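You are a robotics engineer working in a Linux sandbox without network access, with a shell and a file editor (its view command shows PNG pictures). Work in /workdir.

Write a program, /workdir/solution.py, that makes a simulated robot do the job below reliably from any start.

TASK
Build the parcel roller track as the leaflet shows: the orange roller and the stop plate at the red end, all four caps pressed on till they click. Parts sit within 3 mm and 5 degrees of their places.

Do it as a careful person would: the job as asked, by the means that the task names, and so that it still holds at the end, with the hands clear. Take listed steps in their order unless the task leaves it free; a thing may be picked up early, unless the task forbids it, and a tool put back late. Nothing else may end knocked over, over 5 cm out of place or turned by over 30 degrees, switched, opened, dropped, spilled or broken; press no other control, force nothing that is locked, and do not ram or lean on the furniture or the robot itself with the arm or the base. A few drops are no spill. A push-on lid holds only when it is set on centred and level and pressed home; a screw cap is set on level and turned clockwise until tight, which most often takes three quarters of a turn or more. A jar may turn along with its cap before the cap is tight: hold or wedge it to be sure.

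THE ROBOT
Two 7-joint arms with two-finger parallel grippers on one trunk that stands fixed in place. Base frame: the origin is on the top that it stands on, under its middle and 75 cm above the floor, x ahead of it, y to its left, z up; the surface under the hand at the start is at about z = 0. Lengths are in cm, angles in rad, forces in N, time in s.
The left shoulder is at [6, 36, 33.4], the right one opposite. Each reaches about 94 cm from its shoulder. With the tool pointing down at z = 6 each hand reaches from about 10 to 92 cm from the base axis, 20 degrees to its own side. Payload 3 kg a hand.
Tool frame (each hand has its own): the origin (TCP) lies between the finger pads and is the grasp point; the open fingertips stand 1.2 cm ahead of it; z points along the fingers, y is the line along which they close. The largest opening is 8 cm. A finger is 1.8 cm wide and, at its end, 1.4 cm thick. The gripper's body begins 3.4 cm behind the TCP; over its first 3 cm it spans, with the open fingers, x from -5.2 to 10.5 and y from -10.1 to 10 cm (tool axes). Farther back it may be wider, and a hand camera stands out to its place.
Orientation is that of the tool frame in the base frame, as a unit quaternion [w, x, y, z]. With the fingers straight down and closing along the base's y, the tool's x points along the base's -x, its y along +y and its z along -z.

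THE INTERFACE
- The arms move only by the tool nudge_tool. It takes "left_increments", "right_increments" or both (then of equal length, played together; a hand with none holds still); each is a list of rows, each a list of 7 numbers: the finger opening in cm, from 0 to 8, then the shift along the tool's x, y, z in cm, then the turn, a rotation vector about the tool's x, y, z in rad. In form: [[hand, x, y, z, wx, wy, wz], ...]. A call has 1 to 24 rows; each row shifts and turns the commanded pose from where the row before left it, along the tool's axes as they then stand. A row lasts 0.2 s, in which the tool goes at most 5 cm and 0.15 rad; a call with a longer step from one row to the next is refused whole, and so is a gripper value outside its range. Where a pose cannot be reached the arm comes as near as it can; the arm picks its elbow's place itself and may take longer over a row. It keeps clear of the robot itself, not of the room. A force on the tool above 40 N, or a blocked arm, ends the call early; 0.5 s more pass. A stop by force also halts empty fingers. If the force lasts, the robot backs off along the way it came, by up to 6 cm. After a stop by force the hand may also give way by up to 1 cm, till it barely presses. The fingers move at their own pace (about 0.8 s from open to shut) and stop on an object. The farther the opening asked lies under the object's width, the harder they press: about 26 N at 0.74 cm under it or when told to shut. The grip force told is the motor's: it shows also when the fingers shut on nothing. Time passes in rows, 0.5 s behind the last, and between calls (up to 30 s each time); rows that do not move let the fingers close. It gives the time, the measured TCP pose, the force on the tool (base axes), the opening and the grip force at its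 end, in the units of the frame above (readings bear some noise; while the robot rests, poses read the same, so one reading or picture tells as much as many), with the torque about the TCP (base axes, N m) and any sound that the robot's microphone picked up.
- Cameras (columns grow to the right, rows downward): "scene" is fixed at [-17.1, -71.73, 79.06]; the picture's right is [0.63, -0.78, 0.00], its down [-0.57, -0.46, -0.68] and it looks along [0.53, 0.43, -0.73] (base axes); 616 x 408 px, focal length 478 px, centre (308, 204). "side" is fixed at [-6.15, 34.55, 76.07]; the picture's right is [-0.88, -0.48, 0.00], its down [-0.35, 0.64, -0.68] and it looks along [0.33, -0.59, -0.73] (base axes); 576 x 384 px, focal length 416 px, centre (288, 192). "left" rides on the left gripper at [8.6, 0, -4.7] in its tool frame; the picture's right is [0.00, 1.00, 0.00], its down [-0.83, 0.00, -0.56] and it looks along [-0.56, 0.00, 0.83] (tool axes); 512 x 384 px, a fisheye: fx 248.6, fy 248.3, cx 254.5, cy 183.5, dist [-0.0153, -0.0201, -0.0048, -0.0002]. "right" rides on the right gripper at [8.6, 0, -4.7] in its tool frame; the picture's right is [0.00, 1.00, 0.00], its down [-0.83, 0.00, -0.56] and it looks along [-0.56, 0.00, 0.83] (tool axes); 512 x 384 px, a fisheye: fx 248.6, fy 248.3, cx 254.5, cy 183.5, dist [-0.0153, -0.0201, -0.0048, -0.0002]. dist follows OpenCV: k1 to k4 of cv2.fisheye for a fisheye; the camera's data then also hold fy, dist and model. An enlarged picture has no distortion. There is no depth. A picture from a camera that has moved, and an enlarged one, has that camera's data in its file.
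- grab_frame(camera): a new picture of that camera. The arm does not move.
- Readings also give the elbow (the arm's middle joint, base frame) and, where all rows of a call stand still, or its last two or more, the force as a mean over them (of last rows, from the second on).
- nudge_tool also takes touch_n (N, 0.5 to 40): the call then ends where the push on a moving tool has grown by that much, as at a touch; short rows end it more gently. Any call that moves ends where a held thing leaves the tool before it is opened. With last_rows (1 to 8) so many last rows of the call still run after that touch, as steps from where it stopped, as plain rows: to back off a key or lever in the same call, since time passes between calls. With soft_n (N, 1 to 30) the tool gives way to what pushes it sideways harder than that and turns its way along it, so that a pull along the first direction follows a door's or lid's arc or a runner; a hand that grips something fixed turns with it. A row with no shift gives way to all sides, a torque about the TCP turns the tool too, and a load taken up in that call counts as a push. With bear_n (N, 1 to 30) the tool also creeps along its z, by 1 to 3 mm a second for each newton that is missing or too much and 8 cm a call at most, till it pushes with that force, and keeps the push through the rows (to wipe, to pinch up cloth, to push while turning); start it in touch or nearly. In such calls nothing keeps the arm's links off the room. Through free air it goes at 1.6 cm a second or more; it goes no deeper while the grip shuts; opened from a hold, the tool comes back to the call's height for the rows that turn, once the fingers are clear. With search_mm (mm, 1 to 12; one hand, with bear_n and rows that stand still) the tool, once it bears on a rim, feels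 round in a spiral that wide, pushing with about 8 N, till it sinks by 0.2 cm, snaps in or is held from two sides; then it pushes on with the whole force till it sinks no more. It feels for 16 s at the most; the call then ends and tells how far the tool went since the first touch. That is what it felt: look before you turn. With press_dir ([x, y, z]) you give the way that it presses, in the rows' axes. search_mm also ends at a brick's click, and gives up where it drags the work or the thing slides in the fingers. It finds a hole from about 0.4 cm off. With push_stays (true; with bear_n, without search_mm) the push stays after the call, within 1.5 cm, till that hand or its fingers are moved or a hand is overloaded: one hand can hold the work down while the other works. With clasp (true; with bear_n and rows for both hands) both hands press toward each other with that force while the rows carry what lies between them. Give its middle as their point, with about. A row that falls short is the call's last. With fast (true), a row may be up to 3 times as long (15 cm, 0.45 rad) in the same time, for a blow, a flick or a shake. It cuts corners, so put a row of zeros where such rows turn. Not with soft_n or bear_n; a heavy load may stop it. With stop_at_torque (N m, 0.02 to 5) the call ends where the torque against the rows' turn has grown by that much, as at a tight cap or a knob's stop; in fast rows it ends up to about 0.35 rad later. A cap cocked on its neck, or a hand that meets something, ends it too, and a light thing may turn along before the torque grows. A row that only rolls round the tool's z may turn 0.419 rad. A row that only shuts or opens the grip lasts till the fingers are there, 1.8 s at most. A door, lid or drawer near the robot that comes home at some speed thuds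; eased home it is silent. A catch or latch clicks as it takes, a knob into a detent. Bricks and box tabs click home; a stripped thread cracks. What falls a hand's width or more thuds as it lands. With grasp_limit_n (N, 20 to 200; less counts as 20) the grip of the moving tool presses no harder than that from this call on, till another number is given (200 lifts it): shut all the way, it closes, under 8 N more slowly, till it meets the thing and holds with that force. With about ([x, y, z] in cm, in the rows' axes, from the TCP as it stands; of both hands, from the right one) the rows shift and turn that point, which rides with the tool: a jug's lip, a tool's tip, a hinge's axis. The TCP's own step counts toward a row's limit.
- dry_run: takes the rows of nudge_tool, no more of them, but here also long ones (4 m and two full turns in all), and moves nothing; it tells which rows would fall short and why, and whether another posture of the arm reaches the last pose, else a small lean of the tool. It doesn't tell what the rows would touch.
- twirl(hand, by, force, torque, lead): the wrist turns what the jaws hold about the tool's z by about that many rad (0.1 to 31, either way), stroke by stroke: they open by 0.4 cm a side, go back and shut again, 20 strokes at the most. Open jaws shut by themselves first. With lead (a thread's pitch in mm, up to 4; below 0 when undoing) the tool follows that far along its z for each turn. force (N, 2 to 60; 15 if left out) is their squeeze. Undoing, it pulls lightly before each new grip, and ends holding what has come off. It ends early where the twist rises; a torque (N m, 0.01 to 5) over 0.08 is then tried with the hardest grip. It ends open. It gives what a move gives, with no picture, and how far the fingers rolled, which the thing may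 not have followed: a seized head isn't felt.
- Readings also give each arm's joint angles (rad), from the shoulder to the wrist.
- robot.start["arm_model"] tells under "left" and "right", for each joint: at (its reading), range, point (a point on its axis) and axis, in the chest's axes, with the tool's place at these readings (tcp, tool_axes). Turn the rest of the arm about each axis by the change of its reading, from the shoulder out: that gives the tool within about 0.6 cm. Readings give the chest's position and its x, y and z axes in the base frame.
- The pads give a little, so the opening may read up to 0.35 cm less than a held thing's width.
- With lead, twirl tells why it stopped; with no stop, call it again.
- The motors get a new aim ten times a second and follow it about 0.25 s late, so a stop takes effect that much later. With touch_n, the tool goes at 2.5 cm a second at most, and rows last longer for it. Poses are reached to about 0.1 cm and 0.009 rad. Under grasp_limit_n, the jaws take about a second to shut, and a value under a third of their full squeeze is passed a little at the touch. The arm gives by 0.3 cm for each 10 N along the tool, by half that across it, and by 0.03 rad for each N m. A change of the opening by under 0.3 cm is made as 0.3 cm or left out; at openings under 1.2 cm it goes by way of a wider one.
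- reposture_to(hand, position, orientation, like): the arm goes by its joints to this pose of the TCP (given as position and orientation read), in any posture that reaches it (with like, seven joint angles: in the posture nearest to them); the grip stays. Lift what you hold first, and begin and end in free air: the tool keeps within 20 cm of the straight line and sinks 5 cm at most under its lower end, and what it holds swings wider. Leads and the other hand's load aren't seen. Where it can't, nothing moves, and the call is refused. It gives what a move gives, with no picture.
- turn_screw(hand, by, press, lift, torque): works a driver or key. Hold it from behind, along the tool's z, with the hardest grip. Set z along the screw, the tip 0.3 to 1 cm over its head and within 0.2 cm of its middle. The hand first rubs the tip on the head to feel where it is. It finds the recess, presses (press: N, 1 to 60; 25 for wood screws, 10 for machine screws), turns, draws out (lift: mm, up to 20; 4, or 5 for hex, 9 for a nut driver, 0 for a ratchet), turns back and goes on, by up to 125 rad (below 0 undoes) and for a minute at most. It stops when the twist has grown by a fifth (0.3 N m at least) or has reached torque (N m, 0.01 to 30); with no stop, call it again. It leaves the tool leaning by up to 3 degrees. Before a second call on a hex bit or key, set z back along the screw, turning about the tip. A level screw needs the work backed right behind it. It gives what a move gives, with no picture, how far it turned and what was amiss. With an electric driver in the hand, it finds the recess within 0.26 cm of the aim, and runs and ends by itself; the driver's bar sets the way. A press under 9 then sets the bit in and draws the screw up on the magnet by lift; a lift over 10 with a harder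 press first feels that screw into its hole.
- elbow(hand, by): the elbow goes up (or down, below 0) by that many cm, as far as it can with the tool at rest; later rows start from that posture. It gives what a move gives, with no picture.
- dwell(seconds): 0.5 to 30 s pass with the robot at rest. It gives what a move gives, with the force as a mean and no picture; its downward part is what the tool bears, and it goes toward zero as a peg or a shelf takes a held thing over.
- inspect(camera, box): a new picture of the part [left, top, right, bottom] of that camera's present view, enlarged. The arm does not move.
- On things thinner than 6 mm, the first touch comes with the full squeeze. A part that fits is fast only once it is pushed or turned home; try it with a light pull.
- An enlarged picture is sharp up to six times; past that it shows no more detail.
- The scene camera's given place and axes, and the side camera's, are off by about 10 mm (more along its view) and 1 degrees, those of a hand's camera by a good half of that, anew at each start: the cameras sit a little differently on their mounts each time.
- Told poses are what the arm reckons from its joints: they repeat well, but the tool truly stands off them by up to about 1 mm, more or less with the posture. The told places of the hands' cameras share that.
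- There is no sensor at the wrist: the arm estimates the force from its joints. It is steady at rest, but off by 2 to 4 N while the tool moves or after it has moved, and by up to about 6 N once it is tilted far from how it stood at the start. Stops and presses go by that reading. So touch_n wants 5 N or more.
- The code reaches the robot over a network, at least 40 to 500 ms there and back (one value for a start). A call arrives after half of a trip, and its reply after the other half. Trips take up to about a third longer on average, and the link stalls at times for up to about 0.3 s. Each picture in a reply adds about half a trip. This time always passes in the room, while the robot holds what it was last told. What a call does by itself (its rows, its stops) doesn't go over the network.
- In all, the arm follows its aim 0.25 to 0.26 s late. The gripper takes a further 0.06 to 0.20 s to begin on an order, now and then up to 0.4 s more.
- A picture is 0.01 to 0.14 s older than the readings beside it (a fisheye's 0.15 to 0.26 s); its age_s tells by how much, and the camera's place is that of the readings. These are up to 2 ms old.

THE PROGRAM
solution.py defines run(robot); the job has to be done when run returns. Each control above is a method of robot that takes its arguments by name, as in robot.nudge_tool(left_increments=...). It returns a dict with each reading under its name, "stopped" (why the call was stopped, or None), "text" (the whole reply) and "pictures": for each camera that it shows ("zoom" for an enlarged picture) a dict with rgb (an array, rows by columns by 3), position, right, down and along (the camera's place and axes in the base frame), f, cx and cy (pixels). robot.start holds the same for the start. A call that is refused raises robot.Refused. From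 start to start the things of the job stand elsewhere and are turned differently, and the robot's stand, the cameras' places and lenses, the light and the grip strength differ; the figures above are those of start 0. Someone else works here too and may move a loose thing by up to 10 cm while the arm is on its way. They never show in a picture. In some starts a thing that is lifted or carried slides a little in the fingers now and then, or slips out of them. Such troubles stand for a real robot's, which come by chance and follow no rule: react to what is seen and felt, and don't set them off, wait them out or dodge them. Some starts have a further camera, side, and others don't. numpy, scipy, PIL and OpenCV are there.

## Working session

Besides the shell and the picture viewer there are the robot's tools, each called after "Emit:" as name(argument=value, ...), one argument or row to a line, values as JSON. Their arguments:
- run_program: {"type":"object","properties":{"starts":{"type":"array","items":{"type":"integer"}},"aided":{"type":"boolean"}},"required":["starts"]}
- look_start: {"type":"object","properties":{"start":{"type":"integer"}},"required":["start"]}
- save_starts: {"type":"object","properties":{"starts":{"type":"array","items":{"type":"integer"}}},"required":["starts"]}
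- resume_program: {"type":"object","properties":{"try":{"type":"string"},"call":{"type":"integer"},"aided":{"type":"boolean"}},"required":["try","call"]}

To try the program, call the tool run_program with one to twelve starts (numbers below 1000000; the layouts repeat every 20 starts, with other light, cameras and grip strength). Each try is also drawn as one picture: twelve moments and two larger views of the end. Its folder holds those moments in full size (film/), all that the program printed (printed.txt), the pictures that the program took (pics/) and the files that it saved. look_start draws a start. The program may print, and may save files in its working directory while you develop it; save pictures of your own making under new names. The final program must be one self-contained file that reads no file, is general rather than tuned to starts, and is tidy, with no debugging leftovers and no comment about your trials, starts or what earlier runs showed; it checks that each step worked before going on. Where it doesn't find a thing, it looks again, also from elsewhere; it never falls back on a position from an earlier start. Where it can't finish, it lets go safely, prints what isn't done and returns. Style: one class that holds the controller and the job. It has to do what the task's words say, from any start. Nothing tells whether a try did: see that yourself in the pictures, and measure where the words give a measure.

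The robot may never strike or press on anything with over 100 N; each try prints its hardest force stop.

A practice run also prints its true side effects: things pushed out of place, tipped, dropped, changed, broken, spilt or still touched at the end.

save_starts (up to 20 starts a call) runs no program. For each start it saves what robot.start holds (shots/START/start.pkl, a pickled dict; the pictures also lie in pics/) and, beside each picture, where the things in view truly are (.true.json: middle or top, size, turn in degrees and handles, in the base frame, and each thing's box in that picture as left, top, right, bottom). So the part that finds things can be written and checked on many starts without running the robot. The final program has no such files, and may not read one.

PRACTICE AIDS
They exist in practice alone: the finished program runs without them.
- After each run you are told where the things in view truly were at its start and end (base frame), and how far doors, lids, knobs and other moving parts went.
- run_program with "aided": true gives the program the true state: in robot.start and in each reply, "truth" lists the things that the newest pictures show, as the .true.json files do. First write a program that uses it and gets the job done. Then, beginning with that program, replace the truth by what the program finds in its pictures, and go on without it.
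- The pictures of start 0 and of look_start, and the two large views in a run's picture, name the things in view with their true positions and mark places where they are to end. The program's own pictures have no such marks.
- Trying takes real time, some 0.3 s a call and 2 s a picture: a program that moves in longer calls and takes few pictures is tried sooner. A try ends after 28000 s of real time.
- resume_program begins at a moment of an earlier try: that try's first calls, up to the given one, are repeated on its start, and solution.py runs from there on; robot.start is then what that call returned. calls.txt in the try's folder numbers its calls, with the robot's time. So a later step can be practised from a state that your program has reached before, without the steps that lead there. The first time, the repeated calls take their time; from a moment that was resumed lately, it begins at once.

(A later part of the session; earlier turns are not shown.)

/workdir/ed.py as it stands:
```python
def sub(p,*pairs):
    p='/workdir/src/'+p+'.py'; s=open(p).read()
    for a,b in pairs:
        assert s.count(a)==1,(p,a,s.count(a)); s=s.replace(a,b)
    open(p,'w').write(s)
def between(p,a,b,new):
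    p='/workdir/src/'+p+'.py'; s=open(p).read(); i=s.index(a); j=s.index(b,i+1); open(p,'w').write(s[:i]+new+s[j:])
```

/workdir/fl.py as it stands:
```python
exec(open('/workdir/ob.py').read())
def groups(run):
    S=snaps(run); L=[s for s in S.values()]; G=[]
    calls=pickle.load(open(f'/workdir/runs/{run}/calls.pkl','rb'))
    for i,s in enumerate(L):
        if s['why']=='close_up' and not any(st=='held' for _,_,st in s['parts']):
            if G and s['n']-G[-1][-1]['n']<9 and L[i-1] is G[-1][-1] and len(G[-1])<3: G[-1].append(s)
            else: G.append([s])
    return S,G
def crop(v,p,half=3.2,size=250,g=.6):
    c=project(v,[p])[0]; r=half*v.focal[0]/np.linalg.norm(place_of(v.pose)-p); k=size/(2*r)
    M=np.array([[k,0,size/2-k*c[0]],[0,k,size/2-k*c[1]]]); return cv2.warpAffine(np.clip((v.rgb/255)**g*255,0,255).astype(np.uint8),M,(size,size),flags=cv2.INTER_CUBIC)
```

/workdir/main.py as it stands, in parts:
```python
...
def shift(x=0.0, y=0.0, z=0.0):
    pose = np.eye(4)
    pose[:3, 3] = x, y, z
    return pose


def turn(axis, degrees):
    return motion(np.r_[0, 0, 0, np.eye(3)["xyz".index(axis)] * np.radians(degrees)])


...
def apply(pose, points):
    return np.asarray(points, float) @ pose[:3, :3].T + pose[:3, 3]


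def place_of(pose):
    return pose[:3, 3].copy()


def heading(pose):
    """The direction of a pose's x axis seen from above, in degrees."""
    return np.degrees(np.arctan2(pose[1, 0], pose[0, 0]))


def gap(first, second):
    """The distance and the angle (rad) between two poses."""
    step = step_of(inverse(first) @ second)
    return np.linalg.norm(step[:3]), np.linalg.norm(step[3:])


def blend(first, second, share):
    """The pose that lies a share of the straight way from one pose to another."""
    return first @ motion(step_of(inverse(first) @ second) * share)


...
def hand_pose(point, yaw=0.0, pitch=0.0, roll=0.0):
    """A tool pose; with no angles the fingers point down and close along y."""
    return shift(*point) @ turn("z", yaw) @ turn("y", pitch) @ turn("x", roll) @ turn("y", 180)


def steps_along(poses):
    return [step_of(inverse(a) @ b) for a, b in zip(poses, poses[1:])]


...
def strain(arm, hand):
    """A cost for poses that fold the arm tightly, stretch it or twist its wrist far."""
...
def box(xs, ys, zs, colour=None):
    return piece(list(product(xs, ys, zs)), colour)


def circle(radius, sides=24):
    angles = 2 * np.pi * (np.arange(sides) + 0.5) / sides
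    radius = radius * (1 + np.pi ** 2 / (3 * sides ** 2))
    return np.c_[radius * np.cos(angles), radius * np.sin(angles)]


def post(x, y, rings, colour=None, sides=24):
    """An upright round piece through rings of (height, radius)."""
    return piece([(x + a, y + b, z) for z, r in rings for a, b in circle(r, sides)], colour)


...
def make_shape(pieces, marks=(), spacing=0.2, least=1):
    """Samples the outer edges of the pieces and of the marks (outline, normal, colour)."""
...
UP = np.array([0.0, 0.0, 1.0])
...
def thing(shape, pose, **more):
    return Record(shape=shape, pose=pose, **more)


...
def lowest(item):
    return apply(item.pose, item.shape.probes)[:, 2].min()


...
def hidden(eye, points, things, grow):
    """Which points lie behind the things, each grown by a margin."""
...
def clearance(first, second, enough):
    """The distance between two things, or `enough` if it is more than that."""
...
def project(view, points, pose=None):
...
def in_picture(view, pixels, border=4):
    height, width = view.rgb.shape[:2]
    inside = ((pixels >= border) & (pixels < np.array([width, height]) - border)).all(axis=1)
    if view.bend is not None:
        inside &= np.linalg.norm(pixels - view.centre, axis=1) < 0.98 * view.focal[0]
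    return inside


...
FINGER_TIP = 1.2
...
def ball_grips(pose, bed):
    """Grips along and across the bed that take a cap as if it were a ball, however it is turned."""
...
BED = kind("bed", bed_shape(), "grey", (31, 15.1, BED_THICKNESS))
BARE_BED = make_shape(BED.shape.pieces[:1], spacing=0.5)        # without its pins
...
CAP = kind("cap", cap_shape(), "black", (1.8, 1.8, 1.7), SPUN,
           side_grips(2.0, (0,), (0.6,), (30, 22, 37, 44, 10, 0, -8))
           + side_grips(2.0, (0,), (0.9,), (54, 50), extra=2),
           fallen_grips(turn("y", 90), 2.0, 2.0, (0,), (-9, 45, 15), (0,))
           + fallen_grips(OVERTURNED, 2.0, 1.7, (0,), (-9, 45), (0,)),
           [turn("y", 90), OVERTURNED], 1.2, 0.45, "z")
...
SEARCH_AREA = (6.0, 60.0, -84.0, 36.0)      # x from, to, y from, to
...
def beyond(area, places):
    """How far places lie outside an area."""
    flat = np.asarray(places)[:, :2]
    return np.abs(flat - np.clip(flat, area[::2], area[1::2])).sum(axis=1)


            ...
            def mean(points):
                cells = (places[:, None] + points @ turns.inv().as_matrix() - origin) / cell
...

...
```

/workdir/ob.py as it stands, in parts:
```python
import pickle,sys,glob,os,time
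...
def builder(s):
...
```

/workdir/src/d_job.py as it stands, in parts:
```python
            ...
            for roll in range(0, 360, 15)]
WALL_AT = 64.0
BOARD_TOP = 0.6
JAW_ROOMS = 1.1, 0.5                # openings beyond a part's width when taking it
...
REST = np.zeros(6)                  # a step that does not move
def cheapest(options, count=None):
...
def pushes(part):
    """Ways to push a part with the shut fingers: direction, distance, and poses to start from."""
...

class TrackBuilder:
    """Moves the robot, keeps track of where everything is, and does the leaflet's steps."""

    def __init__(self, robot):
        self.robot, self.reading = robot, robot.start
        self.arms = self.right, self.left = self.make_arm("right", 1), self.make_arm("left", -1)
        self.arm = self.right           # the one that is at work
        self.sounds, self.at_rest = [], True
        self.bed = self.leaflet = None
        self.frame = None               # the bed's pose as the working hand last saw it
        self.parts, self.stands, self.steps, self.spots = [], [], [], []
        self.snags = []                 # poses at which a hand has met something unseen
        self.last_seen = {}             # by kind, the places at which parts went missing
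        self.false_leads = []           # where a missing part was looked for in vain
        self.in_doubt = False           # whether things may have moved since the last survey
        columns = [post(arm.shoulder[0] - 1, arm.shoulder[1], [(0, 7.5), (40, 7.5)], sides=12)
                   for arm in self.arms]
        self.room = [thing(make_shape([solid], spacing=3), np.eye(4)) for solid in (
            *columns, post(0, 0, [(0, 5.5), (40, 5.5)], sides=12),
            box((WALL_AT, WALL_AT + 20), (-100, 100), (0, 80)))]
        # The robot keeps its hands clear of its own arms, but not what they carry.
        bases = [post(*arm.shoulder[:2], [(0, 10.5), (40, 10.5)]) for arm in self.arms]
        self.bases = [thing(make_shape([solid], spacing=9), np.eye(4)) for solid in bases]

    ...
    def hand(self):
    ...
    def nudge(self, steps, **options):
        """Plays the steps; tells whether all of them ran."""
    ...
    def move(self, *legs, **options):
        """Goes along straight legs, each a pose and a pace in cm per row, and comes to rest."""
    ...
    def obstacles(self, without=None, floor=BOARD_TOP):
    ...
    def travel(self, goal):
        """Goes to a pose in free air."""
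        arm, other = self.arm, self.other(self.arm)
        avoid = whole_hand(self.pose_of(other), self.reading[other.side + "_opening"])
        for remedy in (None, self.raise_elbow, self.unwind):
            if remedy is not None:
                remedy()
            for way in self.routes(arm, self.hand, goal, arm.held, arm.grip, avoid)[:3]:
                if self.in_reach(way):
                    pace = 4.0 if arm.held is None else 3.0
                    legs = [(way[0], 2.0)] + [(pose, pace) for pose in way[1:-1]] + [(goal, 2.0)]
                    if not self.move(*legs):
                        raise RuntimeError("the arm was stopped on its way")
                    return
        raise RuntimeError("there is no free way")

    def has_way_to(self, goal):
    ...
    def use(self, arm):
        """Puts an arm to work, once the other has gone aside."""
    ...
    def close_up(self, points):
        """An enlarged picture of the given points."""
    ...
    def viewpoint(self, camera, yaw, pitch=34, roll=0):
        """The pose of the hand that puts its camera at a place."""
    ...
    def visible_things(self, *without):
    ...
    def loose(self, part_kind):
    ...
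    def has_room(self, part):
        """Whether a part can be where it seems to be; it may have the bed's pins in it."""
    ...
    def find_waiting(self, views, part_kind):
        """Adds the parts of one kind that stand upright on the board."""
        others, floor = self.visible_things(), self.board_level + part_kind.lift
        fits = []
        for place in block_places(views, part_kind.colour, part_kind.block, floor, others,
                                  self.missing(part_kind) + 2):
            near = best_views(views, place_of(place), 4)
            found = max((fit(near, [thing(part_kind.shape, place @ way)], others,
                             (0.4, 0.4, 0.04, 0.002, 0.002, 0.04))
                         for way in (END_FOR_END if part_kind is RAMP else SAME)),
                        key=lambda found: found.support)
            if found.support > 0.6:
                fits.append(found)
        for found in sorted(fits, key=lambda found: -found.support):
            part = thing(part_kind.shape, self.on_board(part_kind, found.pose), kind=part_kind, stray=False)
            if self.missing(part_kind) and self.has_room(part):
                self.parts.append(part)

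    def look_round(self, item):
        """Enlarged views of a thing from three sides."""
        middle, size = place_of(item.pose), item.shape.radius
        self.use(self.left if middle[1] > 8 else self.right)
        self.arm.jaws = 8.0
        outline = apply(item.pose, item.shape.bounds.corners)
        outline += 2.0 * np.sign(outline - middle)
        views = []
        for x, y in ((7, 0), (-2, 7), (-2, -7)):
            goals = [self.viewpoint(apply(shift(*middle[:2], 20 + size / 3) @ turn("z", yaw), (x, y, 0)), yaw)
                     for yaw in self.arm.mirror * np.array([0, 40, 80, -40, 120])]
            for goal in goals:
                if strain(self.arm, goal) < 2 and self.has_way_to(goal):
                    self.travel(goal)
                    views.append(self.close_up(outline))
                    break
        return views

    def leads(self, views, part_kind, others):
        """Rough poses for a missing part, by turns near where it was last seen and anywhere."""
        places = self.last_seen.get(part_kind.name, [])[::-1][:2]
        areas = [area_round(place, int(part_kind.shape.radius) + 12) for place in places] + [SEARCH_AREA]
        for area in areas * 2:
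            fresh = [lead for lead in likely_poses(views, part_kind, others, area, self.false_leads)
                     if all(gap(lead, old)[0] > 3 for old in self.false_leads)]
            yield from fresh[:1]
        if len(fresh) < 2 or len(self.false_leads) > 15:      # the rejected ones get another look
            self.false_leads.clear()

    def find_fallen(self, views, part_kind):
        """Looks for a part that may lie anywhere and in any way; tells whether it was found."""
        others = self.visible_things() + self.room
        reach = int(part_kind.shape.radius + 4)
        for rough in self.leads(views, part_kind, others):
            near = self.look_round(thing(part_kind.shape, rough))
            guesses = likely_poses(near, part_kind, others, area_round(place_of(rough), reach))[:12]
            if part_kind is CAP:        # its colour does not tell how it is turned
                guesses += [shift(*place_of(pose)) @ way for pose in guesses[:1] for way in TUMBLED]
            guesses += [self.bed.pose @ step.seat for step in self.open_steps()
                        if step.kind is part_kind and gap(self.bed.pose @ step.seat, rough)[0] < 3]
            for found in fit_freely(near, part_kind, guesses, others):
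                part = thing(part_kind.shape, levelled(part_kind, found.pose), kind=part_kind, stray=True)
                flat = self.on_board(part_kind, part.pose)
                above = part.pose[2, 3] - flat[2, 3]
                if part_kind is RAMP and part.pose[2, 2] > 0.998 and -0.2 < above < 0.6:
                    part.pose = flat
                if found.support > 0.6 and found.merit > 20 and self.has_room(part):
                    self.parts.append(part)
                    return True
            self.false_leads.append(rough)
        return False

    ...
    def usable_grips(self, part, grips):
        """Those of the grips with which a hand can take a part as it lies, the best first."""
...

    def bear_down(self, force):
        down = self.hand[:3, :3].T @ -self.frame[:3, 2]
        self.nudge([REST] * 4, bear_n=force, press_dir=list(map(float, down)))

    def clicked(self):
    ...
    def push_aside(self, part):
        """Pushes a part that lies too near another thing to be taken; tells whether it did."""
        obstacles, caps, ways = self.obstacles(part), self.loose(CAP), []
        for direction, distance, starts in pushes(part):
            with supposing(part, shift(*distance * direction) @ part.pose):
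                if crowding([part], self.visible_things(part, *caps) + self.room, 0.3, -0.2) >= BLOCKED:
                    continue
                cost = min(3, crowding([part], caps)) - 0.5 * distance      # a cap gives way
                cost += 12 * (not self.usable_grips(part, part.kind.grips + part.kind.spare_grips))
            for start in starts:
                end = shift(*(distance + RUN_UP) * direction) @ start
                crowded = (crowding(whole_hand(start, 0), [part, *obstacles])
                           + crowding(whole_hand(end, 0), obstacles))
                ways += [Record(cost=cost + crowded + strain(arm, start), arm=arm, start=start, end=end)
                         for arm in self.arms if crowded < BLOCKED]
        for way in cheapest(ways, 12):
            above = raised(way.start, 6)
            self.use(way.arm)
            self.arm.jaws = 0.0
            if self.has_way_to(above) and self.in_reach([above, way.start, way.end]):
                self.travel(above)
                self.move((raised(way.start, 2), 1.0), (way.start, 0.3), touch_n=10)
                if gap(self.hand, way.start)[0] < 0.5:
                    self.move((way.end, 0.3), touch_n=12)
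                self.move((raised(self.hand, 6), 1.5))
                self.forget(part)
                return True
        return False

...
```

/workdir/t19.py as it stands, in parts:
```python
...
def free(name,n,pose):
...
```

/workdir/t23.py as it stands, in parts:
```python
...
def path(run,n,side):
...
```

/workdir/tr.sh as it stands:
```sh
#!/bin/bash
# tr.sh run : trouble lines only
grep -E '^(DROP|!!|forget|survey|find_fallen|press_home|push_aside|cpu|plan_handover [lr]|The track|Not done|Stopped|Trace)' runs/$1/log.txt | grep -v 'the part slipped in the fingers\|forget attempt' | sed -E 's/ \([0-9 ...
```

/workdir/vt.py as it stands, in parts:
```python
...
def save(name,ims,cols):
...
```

Emit:
run_program(
  starts=[52,44,26,30],
  aided=true,
)

```text
start 52: the program ran to its end; ended at 969 s after 667 calls; force stops 0; side effects: none; picture: runs/040_start52/film.png
truly, at the start (base frame, cm): slotted rail middle [29.8, -4.0, 2.0], turned 0.0 degrees; yellow guide bar middle [29.8, 6.4, 1.7], turned 0.0 degrees; slotted rail middle [29.8, 1.2, 2.0], turned 0.0 degrees; yellow guide bar middle [29.8, 11.6, 1.7], turned 0.0 degrees; blue roller middle [22.4, -45.6, 2.1], turned -90.0 degrees; blue roller middle [22.4, -58.6, 2.1], turned -90.0 degrees; blue roller middle [37.2, -45.6, 2.1], turned -90.0 degrees; blue roller middle [37.2, -52.1, 2.1], turned -90.0 degrees; orange brake roller middle [22.4, -52.1, 2.1], turned -90.0 degrees; red stop plate middle [40.3, -13.5, 3.9], turned 0.0 degrees; green ramp middle [39.2, -33.0, 2.2], turned 0.0 degrees; push cap middle [35.9, -12.4, 1.5], turned -156.0 degrees; push cap middle [35.4, -18.5, 1.5], turned -4.0 degrees; push cap middle [34.8, -32.5, 1.5], turned -90.0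 degrees; push cap middle [34.8, -38.0, 1.5], turned -90.0 degrees; track leaflet middle [55.2, -24.0, 13.3], turned -90.0 degrees
truly, at the end (base frame, cm): slotted rail middle [17.8, -24.0, 2.8], turned -90.0 degrees; yellow guide bar middle [17.8, -23.9, 5.3], turned 90.0 degrees; slotted rail middle [29.5, -24.0, 2.8], turned -90.0 degrees; yellow guide bar middle [29.5, -23.9, 5.3], turned -90.0 degrees; blue roller middle [23.7, -15.4, 3.3], turned -90.0 degrees; blue roller middle [23.7, -24.1, 3.3], turned -90.0 degrees; blue roller middle [23.7, -19.8, 3.3], turned -90.0 degrees; blue roller middle [23.8, -28.4, 3.3], turned -90.0 degrees; orange brake roller middle [23.7, -32.6, 3.3], turned -90.0 degrees; red stop plate middle [23.7, -35.7, 4.5], turned -90.0 degrees; green ramp middle [23.7, -11.4, 3.0], turned -90.0 degrees; push cap middle [17.9, -37.4, 7.3], turned 136.0 degrees; push cap middle [17.9, -10.6, 7.3], turned 65.0 degrees; push cap middle [29.5, -37.4, 7.3], turned -131.0 degrees; push cap middle [29.5, -10.6, 7.3], turned 0.0 degrees; washcloth middle [23.0, -79.8, 2.2], its own corners [[21.9, -84.6, 0.3], [29.1, -75.8, 0.3], [19.6, -77.7, 3.9], [13.7, -86.8, 0.3]], 28% lying open
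done 15 /15 travel #451 the part slipped in the fingers; travel #502 the part slipped in the fingers;

start 44: the program ran to its end; ended at 3710 s after 2446 calls; force stops 12, the hardest at 154 N; side effects: none; picture: runs/040_start44/film.png
truly, at the start (base frame, cm): slotted rail middle [25.3, -4.9, 2.0], turned 179.0 degrees; yellow guide bar middle [29.8, 6.4, 1.7], turned 0.0 degrees; slotted rail middle [29.8, 1.2, 2.0], turned 0.0 degrees; yellow guide bar middle [29.8, 11.6, 1.7], turned 0.0 degrees; blue roller middle [22.4, -45.6, 2.1], turned -90.0 degrees; blue roller middle [22.4, -58.6, 2.1], turned -90.0 degrees; blue roller middle [37.2, -45.6, 2.1], turned -90.0 degrees; blue roller middle [37.2, -52.1, 2.1], turned -90.0 degrees; orange brake roller middle [22.4, -52.1, 2.1], turned -90.0 degrees; red stop plate middle [40.3, -13.5, 3.9], turned 0.0 degrees; green ramp middle [39.2, -33.0, 2.2], turned 0.0 degrees; push cap middle [37.1, -12.0, 1.5], turned 77.0 degrees; push cap middle [36.9, -18.0, 1.5], turned 5.0 degrees; push cap middle [34.8, -32.5, 1.5], turned -90.0 degrees; push cap middle [34.8, -38.0, 1.5], turned -90.0 degrees; track leaflet middle [55.2, -24.0, 13.3], turned -90.0 degrees
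truly, at the end (base frame, cm): slotted rail middle [29.5, -24.1, 2.8], turned 90.0 degrees; yellow guide bar middle [17.8, -23.9, 5.3], turned 90.0 degrees; slotted rail middle [17.8, -24.1, 2.8], turned 90.0 degrees; yellow guide bar middle [29.5, -24.0, 5.3], turned 90.0 degrees; blue roller middle [23.6, -15.5, 3.3], turned -90.0 degrees; blue roller middle [23.7, -19.8, 3.3], turned -90.0 degrees; blue roller middle [23.7, -24.0, 3.3], turned -90.0 degrees; blue roller middle [23.8, -28.4, 3.3], turned -90.0 degrees; orange brake roller middle [23.7, -32.7, 3.3], turned -90.0 degrees; red stop plate middle [23.6, -35.7, 4.5], turned -90.0 degrees; green ramp middle [23.7, -11.4, 3.0], turned -90.0 degrees; push cap middle [17.8, -10.6, 7.3], turned 137.0 degrees; push cap middle [17.8, -37.4, 7.3], turned -13.0 degrees; push cap middle [29.4, -37.4, 7.3], turned 117.0 degrees; push cap middle [27.0, -37.9, 2.3], turned -67.0 degrees; washcloth middle [23.0, -79.8, 2.2], its own corners [[21.9, -84.6, 0.3], [29.1, -75.8, 0.3], [19.6, -77.7, 3.9], [13.7, -86.8, 0.3]], 28% lying open
truly, parts that move: right drawer of the table slides from 0 (shut) to 310 (open) mm: 0 at the start, 0 to 0 on the way, 0 at the end
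done 14 /15 close_on #413 the part is not between the fingers; travel #493 the part slipped in the fingers; travel #517 the arm was stopped on its way; travel #558 the arm was stopped on its way; travel #707 the part slipped in the fingers; travel #811 the arm was stopped on its way; travel #877 the arm was stopped on its way; travel #933 the arm was stopped on its way;

start 26: the program ran to its end; ended at 1422 s after 904 calls; force stops 0; side effects: none; picture: runs/040_start26/film.png
truly, at the start (base frame, cm): slotted rail middle [29.8, -4.0, 2.0], turned 0.0 degrees; yellow guide bar middle [34.5, 6.7, 1.7], turned 178.0 degrees; slotted rail middle [38.0, 1.1, 2.0], turned -176.0 degrees; yellow guide bar middle [28.7, 15.5, 1.7], turned 12.0 degrees; blue roller middle [22.4, -45.6, 2.1], turned -90.0 degrees; blue roller middle [22.4, -58.6, 2.1], turned -90.0 degrees; blue roller middle [37.2, -45.6, 2.1], turned -90.0 degrees; blue roller middle [37.2, -52.1, 2.1], turned -90.0 degrees; orange brake roller middle [22.4, -52.1, 2.1], turned -90.0 degrees; red stop plate middle [40.3, -13.5, 3.9], turned 0.0 degrees; green ramp middle [39.2, -33.0, 2.2], turned 0.0 degrees; push cap middle [34.8, -10.0, 1.5], turned -90.0 degrees; push cap middle [36.4, -15.9, 1.5], turned -11.0 degrees; push cap middle [34.8, -32.5, 1.5], turned -90.0 degrees; push cap middle [34.8, -38.0, 1.5], turned -90.0 degrees; track leaflet middle [55.2, -24.0, 13.3], turned -90.0 degrees
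truly, at the end (base frame, cm): slotted rail middle [17.8, -24.1, 2.8], turned 90.0 degrees; yellow guide bar middle [29.5, -24.0, 5.3], turned 90.0 degrees; slotted rail middle [29.5, -24.1, 2.8], turned 90.0 degrees; yellow guide bar middle [17.8, -24.0, 5.3], turned 90.0 degrees; blue roller middle [23.6, -15.4, 3.3], turned -90.0 degrees; blue roller middle [23.6, -24.1, 3.3], turned -90.0 degrees; blue roller middle [23.7, -19.8, 3.3], turned -90.0 degrees; blue roller middle [23.7, -28.4, 3.3], turned -90.0 degrees; orange brake roller middle [23.7, -32.7, 3.3], turned -90.0 degrees; red stop plate middle [23.7, -35.7, 4.5], turned -90.0 degrees; green ramp middle [23.7, -11.3, 3.0], turned -90.0 degrees; push cap middle [29.4, -37.4, 7.3], turned -105.0 degrees; push cap middle [17.8, -10.6, 7.3], turned 8.0 degrees; push cap middle [17.8, -37.4, 7.3], turned -121.0 degrees; push cap middle [29.4, -10.6, 7.3], turned 67.0 degrees; washcloth middle [23.0, -79.8, 2.2], its own corners [[21.9, -84.6, 0.3], [29.1, -75.8, 0.3], [19.6, -77.7, 3.9], [13.7, -86.8, 0.3]], 28% lying open
done 15 /15 travel #458 the part slipped in the fingers; travel #525 the part slipped in the fingers;

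start 30: the program ran to its end; ended at 2579 s after 1406 calls; force stops 11, the hardest at 179 N; side effects: none; picture: runs/040_start30/film.png
truly, at the start (base frame, cm): slotted rail middle [29.8, -4.0, 2.0], turned 0.0 degrees; yellow guide bar middle [29.8, 6.4, 1.7], turned 0.0 degrees; slotted rail middle [29.8, 1.2, 2.0], turned 0.0 degrees; yellow guide bar middle [29.8, 11.6, 1.7], turned 0.0 degrees; blue roller middle [22.4, -45.6, 2.1], turned -90.0 degrees; blue roller middle [22.4, -58.6, 2.1], turned -90.0 degrees; blue roller middle [37.2, -45.6, 2.1], turned -90.0 degrees; blue roller middle [37.2, -52.1, 2.1], turned -90.0 degrees; orange brake roller middle [22.4, -52.1, 2.1], turned -90.0 degrees; red stop plate middle [40.3, -13.5, 3.9], turned 0.0 degrees; green ramp middle [39.2, -33.0, 2.2], turned 0.0 degrees; push cap middle [34.8, -11.9, 1.5], turned 176.0 degrees; push cap middle [34.8, -15.5, 1.5], turned -90.0 degrees; push cap middle [34.8, -32.5, 1.5], turned -90.0 degrees; push cap middle [34.8, -38.0, 1.5], turned -90.0 degrees; track leaflet middle [55.2, -24.0, 13.3], turned -90.0 degrees
truly, at the end (base frame, cm): slotted rail middle [17.8, -24.1, 2.8], turned -90.0 degrees; yellow guide bar middle [17.7, -24.1, 5.3], turned 90.0 degrees; slotted rail middle [29.5, -24.1, 2.8], turned 90.0 degrees; yellow guide bar middle [29.5, -24.0, 5.3], turned -90.0 degrees; blue roller middle [23.7, -15.5, 3.3], turned -90.0 degrees; blue roller middle [23.7, -24.2, 3.3], turned -90.0 degrees; blue roller middle [23.7, -19.9, 3.3], turned -90.0 degrees; blue roller middle [23.6, -28.5, 3.3], turned -90.0 degrees; orange brake roller middle [23.7, -32.8, 3.3], turned -90.0 degrees; red stop plate middle [23.7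, -35.8, 4.5], turned -90.0 degrees; green ramp middle [23.6, -11.4, 3.0], turned -90.0 degrees; push cap middle [27.6, -37.3, 2.4], turned -125.0 degrees; push cap middle [17.8, -10.7, 7.3], turned -160.0 degrees; push cap middle [17.8, -37.5, 7.3], turned -120.0 degrees; push cap middle [29.4, -37.4, 7.3], turned -30.0 degrees; washcloth middle [23.0, -79.8, 2.2], its own corners [[21.9, -84.6, 0.3], [29.1, -75.8, 0.3], [19.6, -77.7, 3.9], [13.7, -86.8, 0.3]], 28% lying open
done 14 /15 align #488 the part slipped in the fingers; travel #535 the arm was stopped on its way; travel #583 the part slipped in the fingers; locate_held #707 the part is not seen in the fingers 0.34; attempt #817 there is no way to take the part; travel #876 the arm was stopped on its way; attempt #919 there is no way to take the part; travel #965 the arm was stopped on its way;
```

```bash
cd /workdir && for r in 040_start44 040_start30; do echo $r; grep -h "passed its limit\|blocked" runs/$r/log.txt | sed -E 's/ F\[/ F[/; s/ op[0-9.]+//; s/stopped in row ([0-9]+).*at ([0-9]+ N).*/row\1 \2/' | cut -c1-150 | head -12; done; N=16 W=120 ./tr.sh 040_start30; grep -n "^SEARCH_AREA" src/*.py
```

```text
040_start44
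  #517 655s R[21.72 -83.87 11.84][0 34 0] F[-0 2 0] J[-1.2 0.4 0.1 2.2 -0.7 1.0 -0.6] row15 40 N
  #558 716s R[12.72 -83.88 11.75][-0 34 -0] F[-0 4 0] J[-1.5 0.3 0.3 2.3 -0.8 0.9 -0.6] row5 96 N
  #811 1122s R[12.67 -83.89 11.84][0 34 0] F[1 2 -1] J[-1.7 0.3 0.4 2.3 -0.9 1.0 -0.6] row5 124 N
  #877 1244s R[16.00 -83.85 11.94][-0 34 1] F[0 -0 -0] J[-1.9 0.4 0.7 2.2 -0.9 1.1 -0.5] row5 144 N
  #933 1326s R[12.73 -83.87 11.88][-1 34 0] F[-2 3 2] J[-1.9 0.4 0.7 2.3 -1.0 1.0 -0.6] row5 107 N
  #1142 1636s R[20.09 -83.90 11.80][-0 34 -0] F[0 4 1] J[-2.1 0.6 1.0 2.1 -1.1 1.3 -0.4] row5 85 N
  #1696 2515s R[13.83 -83.83 11.87][0 34 1] F[-0 -1 1] J[-2.2 0.6 1.0 2.2 -1.1 1.3 -0.5] row5 130 N
  #2152 3273s R[16.71 -83.93 11.82][-1 34 -1] F[-1 6 3] J[-0.7 0.4 -0.5 2.3 -0.5 0.8 -0.8] row5 153 N
  #2198 3345s R[16.70 -83.89 11.91][-0 34 -0] F[0 1 -0] J[-0.8 0.4 -0.4 2.3 -0.5 0.9 -0.8] row5 135 N
  #2308 3499s R[12.67 -83.89 11.86][-0 34 -0] F[-0 0 -0] J[-0.9 0.3 -0.4 2.3 -0.6 0.8 -0.8] row5 110 N
  #2387 3623s R[12.79 -83.85 11.85][-0 34 0] F[0 0 0] J[-1.0 0.3 -0.3 2.3 -0.7 0.9 -0.7] row5 154 N
  #2443 3705s R[12.77 -83.85 11.84][0 34 1] F[1 4 0] J[-1.2 0.3 -0.1 2.3 -0.7 0.9 -0.7] row5 91 N
040_start30
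  #535 920s R[12.97 -83.94 11.84][0 34 1] F[1 1 -1] J[-2.1 0.5 0.9 2.2 -1.1 1.2 -0.5] row5 121 N
  #876 1569s R[18.76 -83.97 11.79][-0 34 0] F[0 3 1] J[-0.5 0.4 -0.7 2.2 -0.3 0.8 -0.9] row5 169 N
  #965 1743s R[18.10 -83.95 11.84][-0 34 -0] F[1 1 -1] J[-0.5 0.4 -0.7 2.3 -0.4 0.8 -0.9] row5 160 N
  #1021 1849s R[17.55 -83.97 11.81][0 34 1] F[1 2 1] J[-0.5 0.4 -0.6 2.3 -0.4 0.8 -0.9] row5 111 N
  #1077 1954s R[12.95 -84.05 11.79][-0 35 -2] F[1 1 0] J[-0.6 0.4 -0.7 2.3 -0.5 0.8 -0.8] row5 145 N
  #1133 2059s R[17.25 -83.96 11.78][0 34 0] F[1 1 -1] J[-0.6 0.4 -0.6 2.3 -0.5 0.9 -0.8] row5 90 N
  #1189 2163s R[17.38 -83.92 11.77][0 34 1] F[2 2 0] J[-0.7 0.4 -0.5 2.2 -0.5 0.9 -0.8] row5 137 N
  #1240 2263s R[16.99 -83.96 11.75][-0 34 0] F[0 2 1] J[-0.7 0.4 -0.5 2.3 -0.5 0.9 -0.8] row5 116 N
  #1296 2367s R[17.24 -83.91 11.71][0 34 1] F[1 1 1] J[-0.8 0.4 -0.4 2.2 -0.5 0.9 -0.8] row5 179 N
  #1347 2467s R[17.54 -83.97 11.70][1 34 1] F[-0 4 -1] J[-0.8 0.4 -0.4 2.2 -0.6 0.9 -0.8] row5 156 N
  #1403 2573s R[18.07 -83.95 11.81][-1 34 -0] F[0 1 -1] J[-0.8 0.4 -0.3 2.2 -0.6 0.9 -0.7] row5 148 N
DROP align cap[18.15 -37.40 9.08] y-10.2 t0.2
!! travel #535 the arm was stopped on its way 
find_fallen cap True cap[30.19 -38.66 0.79] y-87.3 t87.2 T[27.6, -37.4, 2.4] y-124.0 t87
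survey missing [] open 4
DROP travel cap[25.82 -37.90 10.23] y-39.4 t0.2
find_fallen cap True cap[22.36 -44.85 1.59] y34.3 t87.2 T[22.5, -44.9, 1.6] y-69.0 t86
survey missing [] open 4
!! locate_held #707 the part is not seen in the fingers 0.34/-7 0.34/-7 0.37/-5 0.37/-5 0.39/-3 0.39/-3
forget set_down cap[29.69 1.28 1.98] y-180.0 t90.0 0.39/-3 
find_fallen cap True cap[29.71 1.54 1.52] y-101.4 t86.5 T[29.7, 1.5, 1.6] y156.0 t86
survey missing [] open 2
forget set_down cap[29.69 1.28 2.12] y0.0 t20.0 0.60/9 
find_fallen cap True cap[28.65 1.31 1.47] y56.0 t0.3 T[28.7, 1.2, 1.5] y65.0 t0
survey missing [] open 2
push_aside False 
!! attempt #817 there is no way to take the part 
src/c_find.py:162:SEARCH_AREA = (6.0, 60.0, -84.0, 36.0)      # x from, to, y from, to
```

```bash
cd /workdir && grep -h "^find_fallen cap True\|^DROP" runs/040_start30/log.txt runs/040_start44/log.txt | sed -E 's/ \([0-9.]+s\)//' | cut -c1-110 | uniq | head -24; cat > t45.py <<'EOF'
exec(open('/workdir/fl.py').read())
S,G=groups('040_start30'); L=list(S.values())
def grid(s):
    v=sv(s); im=np.clip((v.rgb/255)**.7*255,0,255).astype(np.uint8).copy()
    for pts,c in (([(x,-94,0) for x in range(0,64)],(255,0,0)),([(64,y,0) for y in range(-94,60)],(0,255,0)),([(x,46,0) for x in range(0,64)],(0,0,255))):
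        for u in project(v,pts):
            if in_picture(v,u[None])[0]: cv2.circle(im,tuple(map(int,u)),1,c,-1)
    return im
o=[s for s in L if s['why']=='look_over']
ims=[grid(min(o,key=lambda s:s['hand'][1,3]+.01*s['hand'][0,3])),grid(max(o,key=lambda s:s['hand'][1,3]))]
g=[g for g in G if 760<g[0]['n']<817][-1]
ims+=[np.hstack([crop(sv(s),np.array([27.6,-37.4,2.4]),4,256) for s in g[:2]])]
S,G=groups('040_start44'); g=[g for g in G if g[0]['n']>900 and len(g)==3 and np.linalg.norm(place_of(sv(g[0]).pose)[:2]-(34,-38))<4][0]
ims+=[np.hstack([crop(sv(s),np.array([27,-37.9,2.3]),4,256) for s in g[:2]])]
save('a',ims,2); im=cv2.imread('v/a.png'); cv2.imwrite('v/a.png',im[:640])
EOF
python t45.py
```

```text
DROP align cap[18.15 -37.40 9.08] y-10.2 t0.2
find_fallen cap True cap[30.19 -38.66 0.79] y-87.3 t87.2 T[27.6, -37.4, 2.4] y-124.0 t87
DROP travel cap[25.82 -37.90 10.23] y-39.4 t0.2
find_fallen cap True cap[22.36 -44.85 1.59] y34.3 t87.2 T[22.5, -44.9, 1.6] y-69.0 t86
find_fallen cap True cap[29.71 1.54 1.52] y-101.4 t86.5 T[29.7, 1.5, 1.6] y156.0 t86
find_fallen cap True cap[28.65 1.31 1.47] y56.0 t0.3 T[28.7, 1.2, 1.5] y65.0 t0
find_fallen cap True cap[29.89 -9.72 0.92] y-89.9 t61.2 T[17.8, -10.7, 7.3] y-160.0 t0
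DROP travel cap[23.35 -37.85 10.29] y-22.8 t0.1
DROP travel cap[29.01 -34.38 10.34] y-24.7 t0.3
find_fallen cap True cap[38.67 -34.65 1.59] y173.3 t83.4 T[38.6, -34.6, 1.6] y-102.0 t86
find_fallen cap True cap[20.41 -30.65 6.32] y-90.2 t89.4 T[27.0, -37.9, 2.3] y-67.0 t0
find_fallen cap True cap[29.73 0.20 1.64] y-85.0 t86.5 T[29.8, 0.1, 1.6] y2.0 t86
find_fallen cap True cap[29.45 1.14 1.45] y62.5 t0.3 T[29.5, 1.2, 1.5] y-160.0 t0
find_fallen cap True cap[30.48 -9.75 0.79] y-179.9 t102.7 T[17.8, -10.6, 7.3] y137.0 t0
find_fallen cap True cap[27.28 -18.12 5.95] y-89.2 t85.8 T[17.8, -10.6, 7.3] y137.0 t0
find_fallen cap True cap[20.26 -30.73 5.91] y88.3 t94.6 T[17.8, -37.4, 7.3] y-13.0 t0
find_fallen cap True cap[20.43 -30.63 6.24] y-93.0 t90.7 T[17.8, -37.4, 7.3] y-13.0 t0
find_fallen cap True cap[20.56 -30.59 5.71] y104.6 t93.1 T[17.8, -37.4, 7.3] y-13.0 t0
```

View /workdir/v/a.png

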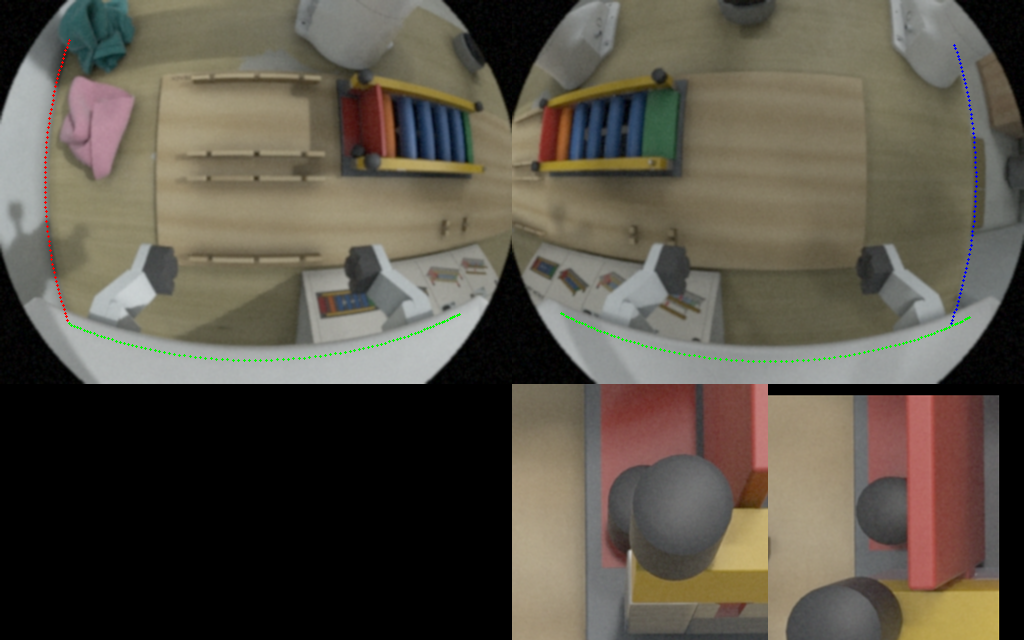

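```bash
cd /workdir && python t44.py '/040_'; grep -n "BARE_BED" src/*.py; grep -n "^def clearance" -A14 src/a_geo.py; grep -n "^def crowding" -A14 src/a_geo.py; grep -n "^def hidden" -A3 src/a_geo.py; grep -n "^def bed_shape" -A12 src/a_geo.py
```

```text
14.0 10 drift [0.04 0.05 0.06] sink [-0.1  -0.03  0.  ] Flat [4. 5. 6.] snap 1.0 stops 0.0 pops 0.0
22.0 9 drift [0.03 0.05 0.07] sink [-0.16 -0.11 -0.09] Flat [6. 8. 9.] snap 9.0 stops 0.0 pops 0.0
src/c_find.py:95:BARE_BED = make_shape(BED.shape.pieces[:1], spacing=0.5)        # without its pins
src/d_job.py:392:        solid = [thing(BARE_BED, self.bed.pose), *self.visible_things(self.bed), *self.room]
329:def clearance(first, second, enough):
330-    """The distance between two things, or `enough` if it is more than that."""
331-    apart = np.linalg.norm(apply(first.pose, first.shape.middle) - apply(second.pose, second.shape.middle))
332-    least = enough
333-    if apart < first.shape.radius + second.shape.radius + enough:
334-        for a, b in ((first, second), (second, first)):
335-            points = apply(inverse(b.pose) @ a.pose, a.shape.probes)
336-            points = points[depth_in(b.shape.bounds, points) < least]
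337-            if len(points):
338-                least = min(least, *(depth_in(solid, points).min() for solid in b.shape.pieces))
339-    return least
340-
341-
342-BLOCKED = 100.0
343-
345:def crowding(movers, obstacles, wanted=1.0, least=0.08):
346-    """A cost for coming near things; BLOCKED or more if they would touch."""
347-    cost = 0.0
348-    for mover, obstacle in product(movers, obstacles):
349-        room = clearance(mover, obstacle, wanted)
350-        if room < least:
351-            return BLOCKED
352-        cost += 2 * (1 - room / wanted) ** 2
353-    return cost
308:def hidden(eye, points, things, grow):
309-    """Which points lie behind the things, each grown by a margin."""
310-    result = np.zeros(len(points), bool)
311-    for item in things:
208:def bed_shape():
209-    """The origin is the middle of the top, and x points to the red end."""
210-    pieces = [box((-15.5, 15.5), (-7.56, 7.56), (-BED_THICKNESS, 0), "grey")]
211-    for x, y in product((-PIN_REACH, PIN_REACH), (-RAIL_GAP, RAIL_GAP)):
212-        pieces.append(post(x, y, [(0, 0.3), (PIN_TOP - 0.4, 0.3), (PIN_TOP, 0.15)], sides=16))
213-    arrow = [(6.09, 0), (2.39, 2.05), (2.39, 0.585), (-6, 0.585), (-6, -0.585), (2.39, -0.585),
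214-             (2.39, -2.05)]
215-    patch = [(12.22, -4.61), (15.03, -4.61), (15.03, 4.61), (12.22, 4.61)]
216-    return make_shape(pieces, [([(x, y, 0) for x, y in arrow], UP, "grey"),
217-                               ([(x, y, 0) for x, y in patch], UP, "red")])
218-
219-
220-def rail_shape():
```

```bash
cd /workdir && cat > /tmp/e.py <<'EOF'
import sys; sys.path.insert(0,'/workdir')
from ed import *
sub('c_find',("BARE_BED = make_shape(BED.shape.pieces[:1], spacing=0.5)        # without its pins",
"BARE_BED = make_shape([box((-15.5, 15.5), (-7.56, 7.56), (-3, 0))], spacing=0.5)    # no pins, no underside"))
sub('d_job',
("WALL_AT = 64.0\n","""WALLS = box((64, 84), (-110, 100), (0, 80)), box((-40, 84), (-110, -93), (0, 80))
FREE_AREA = (10.0, 50.0, -68.0, 22.0)       # over the board; elsewhere a low hand feels its way
"""),
("""            *columns, post(0, 0, [(0, 5.5), (40, 5.5)], sides=12),
            box((WALL_AT, WALL_AT + 20), (-100, 100), (0, 80)))]
""","""            *columns, post(0, 0, [(0, 5.5), (40, 5.5)], sides=12), *WALLS)]
"""),
('''        """Goes to a pose in free air."""
''','''        """Goes to a pose in free air; slowly and by touch where that may not be free."""
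'''),
("""                    if not self.move(*legs):
                        raise RuntimeError("the arm was stopped on its way")
""","""                    unsure = (goal[2, 3] < 25 and beyond(FREE_AREA, [place_of(goal)])[0] > 0) \\
                        or any(gap(pose, snag)[0] < 8 for pose, snag in product(way, self.snags))
                    if not self.move(*legs, **({"touch_n": 18} if unsure else {})):
                        self.snags.append(self.hand)
                        raise RuntimeError("the arm was stopped on its way")
"""),
("""        solid = [thing(BARE_BED, self.bed.pose), *self.visible_things(self.bed), *self.room]
        return (beyond(SEARCH_AREA, [place_of(part.pose)])[0] == 0 and lowest(part) > -0.45
                and all(clearance(part, other, 0) > -0.45 for other in solid))
""","""        solid = [thing(BARE_BED, self.bed.pose), *self.visible_things(self.bed), *self.room]
        nearest = min(lowest(part), *(clearance(part, other, 1) for other in solid))
        floats = part.kind is CAP and nearest > 0.45 and lowest(part) > BOARD_TOP + 0.45 \\
            and clearance(part, self.bed, 1) > 0.45
        return beyond(SEARCH_AREA, [place_of(part.pose)])[0] == 0 and nearest > -0.45 and not floats
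"""),
("""            near = self.look_round(thing(part_kind.shape, rough))
""","""            self.false_leads.append(rough)      # until it proves true
            near = self.look_round(thing(part_kind.shape, rough))
"""),
("""                    self.parts.append(part)
                    return True
            self.false_leads.append(rough)
""","""                    self.false_leads.pop()
                    self.parts.append(part)
                    return True
"""))
between('d_job','    def look_round(self','    def leads(self','''    def look_round(self, item):
        """Enlarged views of a thing from three sides, where least is in the way."""
        middle, size = place_of(item.pose), item.shape.radius
        self.use(self.left if middle[1] > 8 else self.right)
        self.arm.jaws = 8.0
        outline = apply(item.pose, item.shape.bounds.corners)
        outline += 2.0 * np.sign(outline - middle)
        points = apply(item.pose, item.shape.probes)
        others = [other for other in self.visible_things() if clearance(item, other, 0) > -0.6]
        eyes = [Record(place=place, cost=2 * hidden(place, points, others, 0.0).mean()) for place in
                np.c_[circle(7, 12) + middle[:2], np.full(12, 20 + size / 3)]]
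        views = []
        while eyes and len(views) < 3:
            eye, *eyes = cheapest(eyes)
            goals = (self.viewpoint(eye.place, yaw * self.arm.mirror) for yaw in (0, 40, 80, -40, 120))
            goal = next((goal for goal in goals if strain(self.arm, goal) < 2 and self.has_way_to(goal)), None)
            if goal is not None:
                self.travel(goal)
                views.append(self.close_up(outline))
                for other in eyes:
                    other.cost += max(0.0, 1 - np.linalg.norm(other.place - eye.place) / 12)
        return views

''')
EOF
python /tmp/e.py; awk 'length>110 {print FILENAME": "FNR": "length}' src/[a-d]_*.py; cat > t46.py <<'EOF'
exec(open('/workdir/fl.py').read())
S,G=groups('040_start44'); s=[s for s in S.values() if s['why']=='look_over' and s['n']>1300][0]; b=builder(s); b.parts=[p for p in b.parts if p.state=='placed']; print(len(b.parts))
def cap(p,yaw=0,tilt=0): return thing(CAP.shape,shift(*p)@turn('z',yaw)@turn('y',tilt),kind=CAP,stray=True)
if __name__=='__main__':
  for p,t in (((29.89,-9.72,.92),61),((30.48,-9.75,.79),102),((20.41,-30.65,6.32),90),((27.28,-18.12,5.95),86),((20.56,-30.59,5.71),93),((27,-37.9,2.3),0),((27.6,-37.4,2.4),90),((24,-30.5,4.6),90),((29.4,-10.6,8.2),0),((35,-20,1.5),0),((50,10,.9),0)):
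    print(p,b.has_room(cap(p,90,t)),end='; ')
  print()
  for p,y,t in (((27,-37.9,2.3),0,0),((27.6,-37.4,2.4),-124,90),((20,-37.3,2.3),0,0),((23.6,-37.2,2.3),0,0),((23.6,-37.2,2.4),0,90),((25,-37.2,2.4),90,90)):
    c=cap(p,y,t); b.parts.append(c); t0=time.time()
    print(p,t,len(b.usable_grips(c,CAP.grips+CAP.spare_grips)),len(b.usable_grips(c,ball_grips(c.pose,b.bed.pose))),'%.0fs'%(time.time()-t0)); b.parts.pop()
EOF
python t46.py
```

```text
src/d_job.py: 450: 111
13
(29.89, -9.72, 0.92) False; (30.48, -9.75, 0.79) False; (20.41, -30.65, 6.32) False; (27.28, -18.12, 5.95) True; (20.56, -30.59, 5.71) False; (27, -37.9, 2.3) True; (27.6, -37.4, 2.4) True; (24, -30.5, 4.6) True; (29.4, -10.6, 8.2) True; (35, -20, 1.5) True; (50, 10, 0.9) True; 
(27, -37.9, 2.3) 0 0 0 2s
(27.6, -37.4, 2.4) 90 0 0 1s
(20, -37.3, 2.3) 0 0 0 2s
(23.6, -37.2, 2.3) 0 0 0 2s
(23.6, -37.2, 2.4) 90 0 7 1s
(25, -37.2, 2.4) 90 0 0 1s
```

```bash
cd /workdir && cat > /tmp/e.py <<'EOF'
import sys; sys.path.insert(0,'/workdir')
from ed import *
sub('d_job',
("""            goal = next((goal for goal in goals if strain(self.arm, goal) < 2 and self.has_way_to(goal)), None)
""","""            goal = next(filter(self.has_way_to, (goal for goal in goals if strain(self.arm, goal) < 2)), None)
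"""),
("""

class TrackBuilder:
""",'''

def drags(cap, bed):
    """The like for a cap, which is drawn along under the finger tips."""
    top = shift(*place_of(cap.pose) + 1.35 * UP) @ turn("z", heading(bed))
    starts = [top @ hand_pose((0, 0, 0), yaw, pitch) @ shift(-0.8 * (pitch > 0), aside, -FINGER_TIP)
              for yaw in range(0, 360, 90) for pitch in (0, 30, 45, 55) for aside in (0, 0.9, -0.9)]
    for angle, distance in product((0, 20, -20, 90, -90, 160, -160, 180), (5.5, 3.0)):
        yield (top @ turn("z", angle))[:3, 0], distance, starts


class TrackBuilder:
'''),
("""    def bear_down(self, force):
        down = self.hand[:3, :3].T @ -self.frame[:3, 2]
        self.nudge([REST] * 4, bear_n=force, press_dir=list(map(float, down)))
""","""    def bear_down(self, force, steps=(REST,) * 4):
        self.nudge(steps, bear_n=force, press_dir=list(map(float, -self.hand[2, :3])))
"""),
("""        obstacles, caps, ways = self.obstacles(part), self.loose(CAP), []
        for direction, distance, starts in pushes(part):
""","""        obstacles, ways = self.obstacles(part), []
        caps = [cap for cap in self.loose(CAP) if cap is not part]
        for direction, distance, starts in drags(part, self.bed.pose) if part.kind is CAP else pushes(part):
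"""),
("""                if gap(self.hand, way.start)[0] < 0.5:
                    self.move((way.end, 0.3), touch_n=12)
""","""                if gap(self.hand, way.start)[0] < 0.5 and part.kind is CAP:
                    stroke = steps_along([blend(way.start, way.end, k / 20) for k in range(21)])
                    self.bear_down(6, [REST] * 3 + stroke)
                elif gap(self.hand, way.start)[0] < 0.5:
                    self.move((way.end, 0.3), touch_n=12)
"""))
EOF
python /tmp/e.py; awk 'length>110 {print FILENAME": "FNR": "length}' src/[a-d]_*.py; cat > t47.py <<'EOF'
exec(open('/workdir/t46.py').read().split("if __name__")[0])
print(hand_pose((0,0,0),0,45)@np.array([.8,0,FINGER_TIP,1]),hand_pose((0,0,0),0,45)@np.array([-.8,0,FINGER_TIP,1]))
b.use=lambda a:None; b.in_reach=lambda *a:False
for p,y,t in (((27,-37.9,2.3),0,0),((27.6,-37.4,2.4),-124,90),((19.7,-37.1,2.3),0,0),((23.6,-37.2,2.3),0,0),((25,-37.2,2.4),90,90),((31.6,-20,2.3),0,0),((15.2,-20,1.5),0,0),((23,-34.4,5.2),90,90)):
    c=cap(p,y,t); b.parts.append(c); t0=time.time(); W=[]; keep=cheapest
    def cheapest(o,n=None):
        r=keep(o,n)
        if n==12: W.extend(r); return []
        return r
    b.push_aside(c); cheapest=keep
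    print(p,len(W),*['%.1f %s %s>%s'%(w.cost,w.arm.side,ps(w.start),place_of(w.end).round(1)) for w in W[:1]],'%.0fs'%(time.time()-t0)); b.parts.pop()
EOF
python t47.py
```

```text
13
[-1.414  0.    -0.283  1.   ] [-0.283  0.    -1.414  1.   ]
(27, -37.9, 2.3) 12 1.4 left [ 27.  -38.8   4.8][-180.    0.    0.]>[ 33.1 -38.8   4.8] 8s
(27.6, -37.4, 2.4) 0 3s
(19.7, -37.1, 2.3) 0 8s
(23.6, -37.2, 2.3) 12 2.3 left [ 23.6 -37.2   4.8][-90.  -0.   0.]>[ 25.7 -42.9   4.8] 10s
(25, -37.2, 2.4) 12 1.9 left [ 24.1 -37.2   5. ][-90.  -0.   0.]>[ 24.1 -43.3   5. ] 3s
(31.6, -20, 2.3) 12 -1.2 right [ 32.9 -20.    4.3][ 0. 30.  0.]>[ 32.9 -26.1   4.3] 27s
(15.2, -20, 1.5) 12 -0.3 left [ 14.3 -20.    4. ][-90.  -0.   0.]>[  8.2 -20.    4. ] 9s
(23, -34.4, 5.2) 10 -1.0 left [ 23.  -33.5   7.8][-180.    0.    0.]>[ 23.  -39.6   7.8] 4s
```

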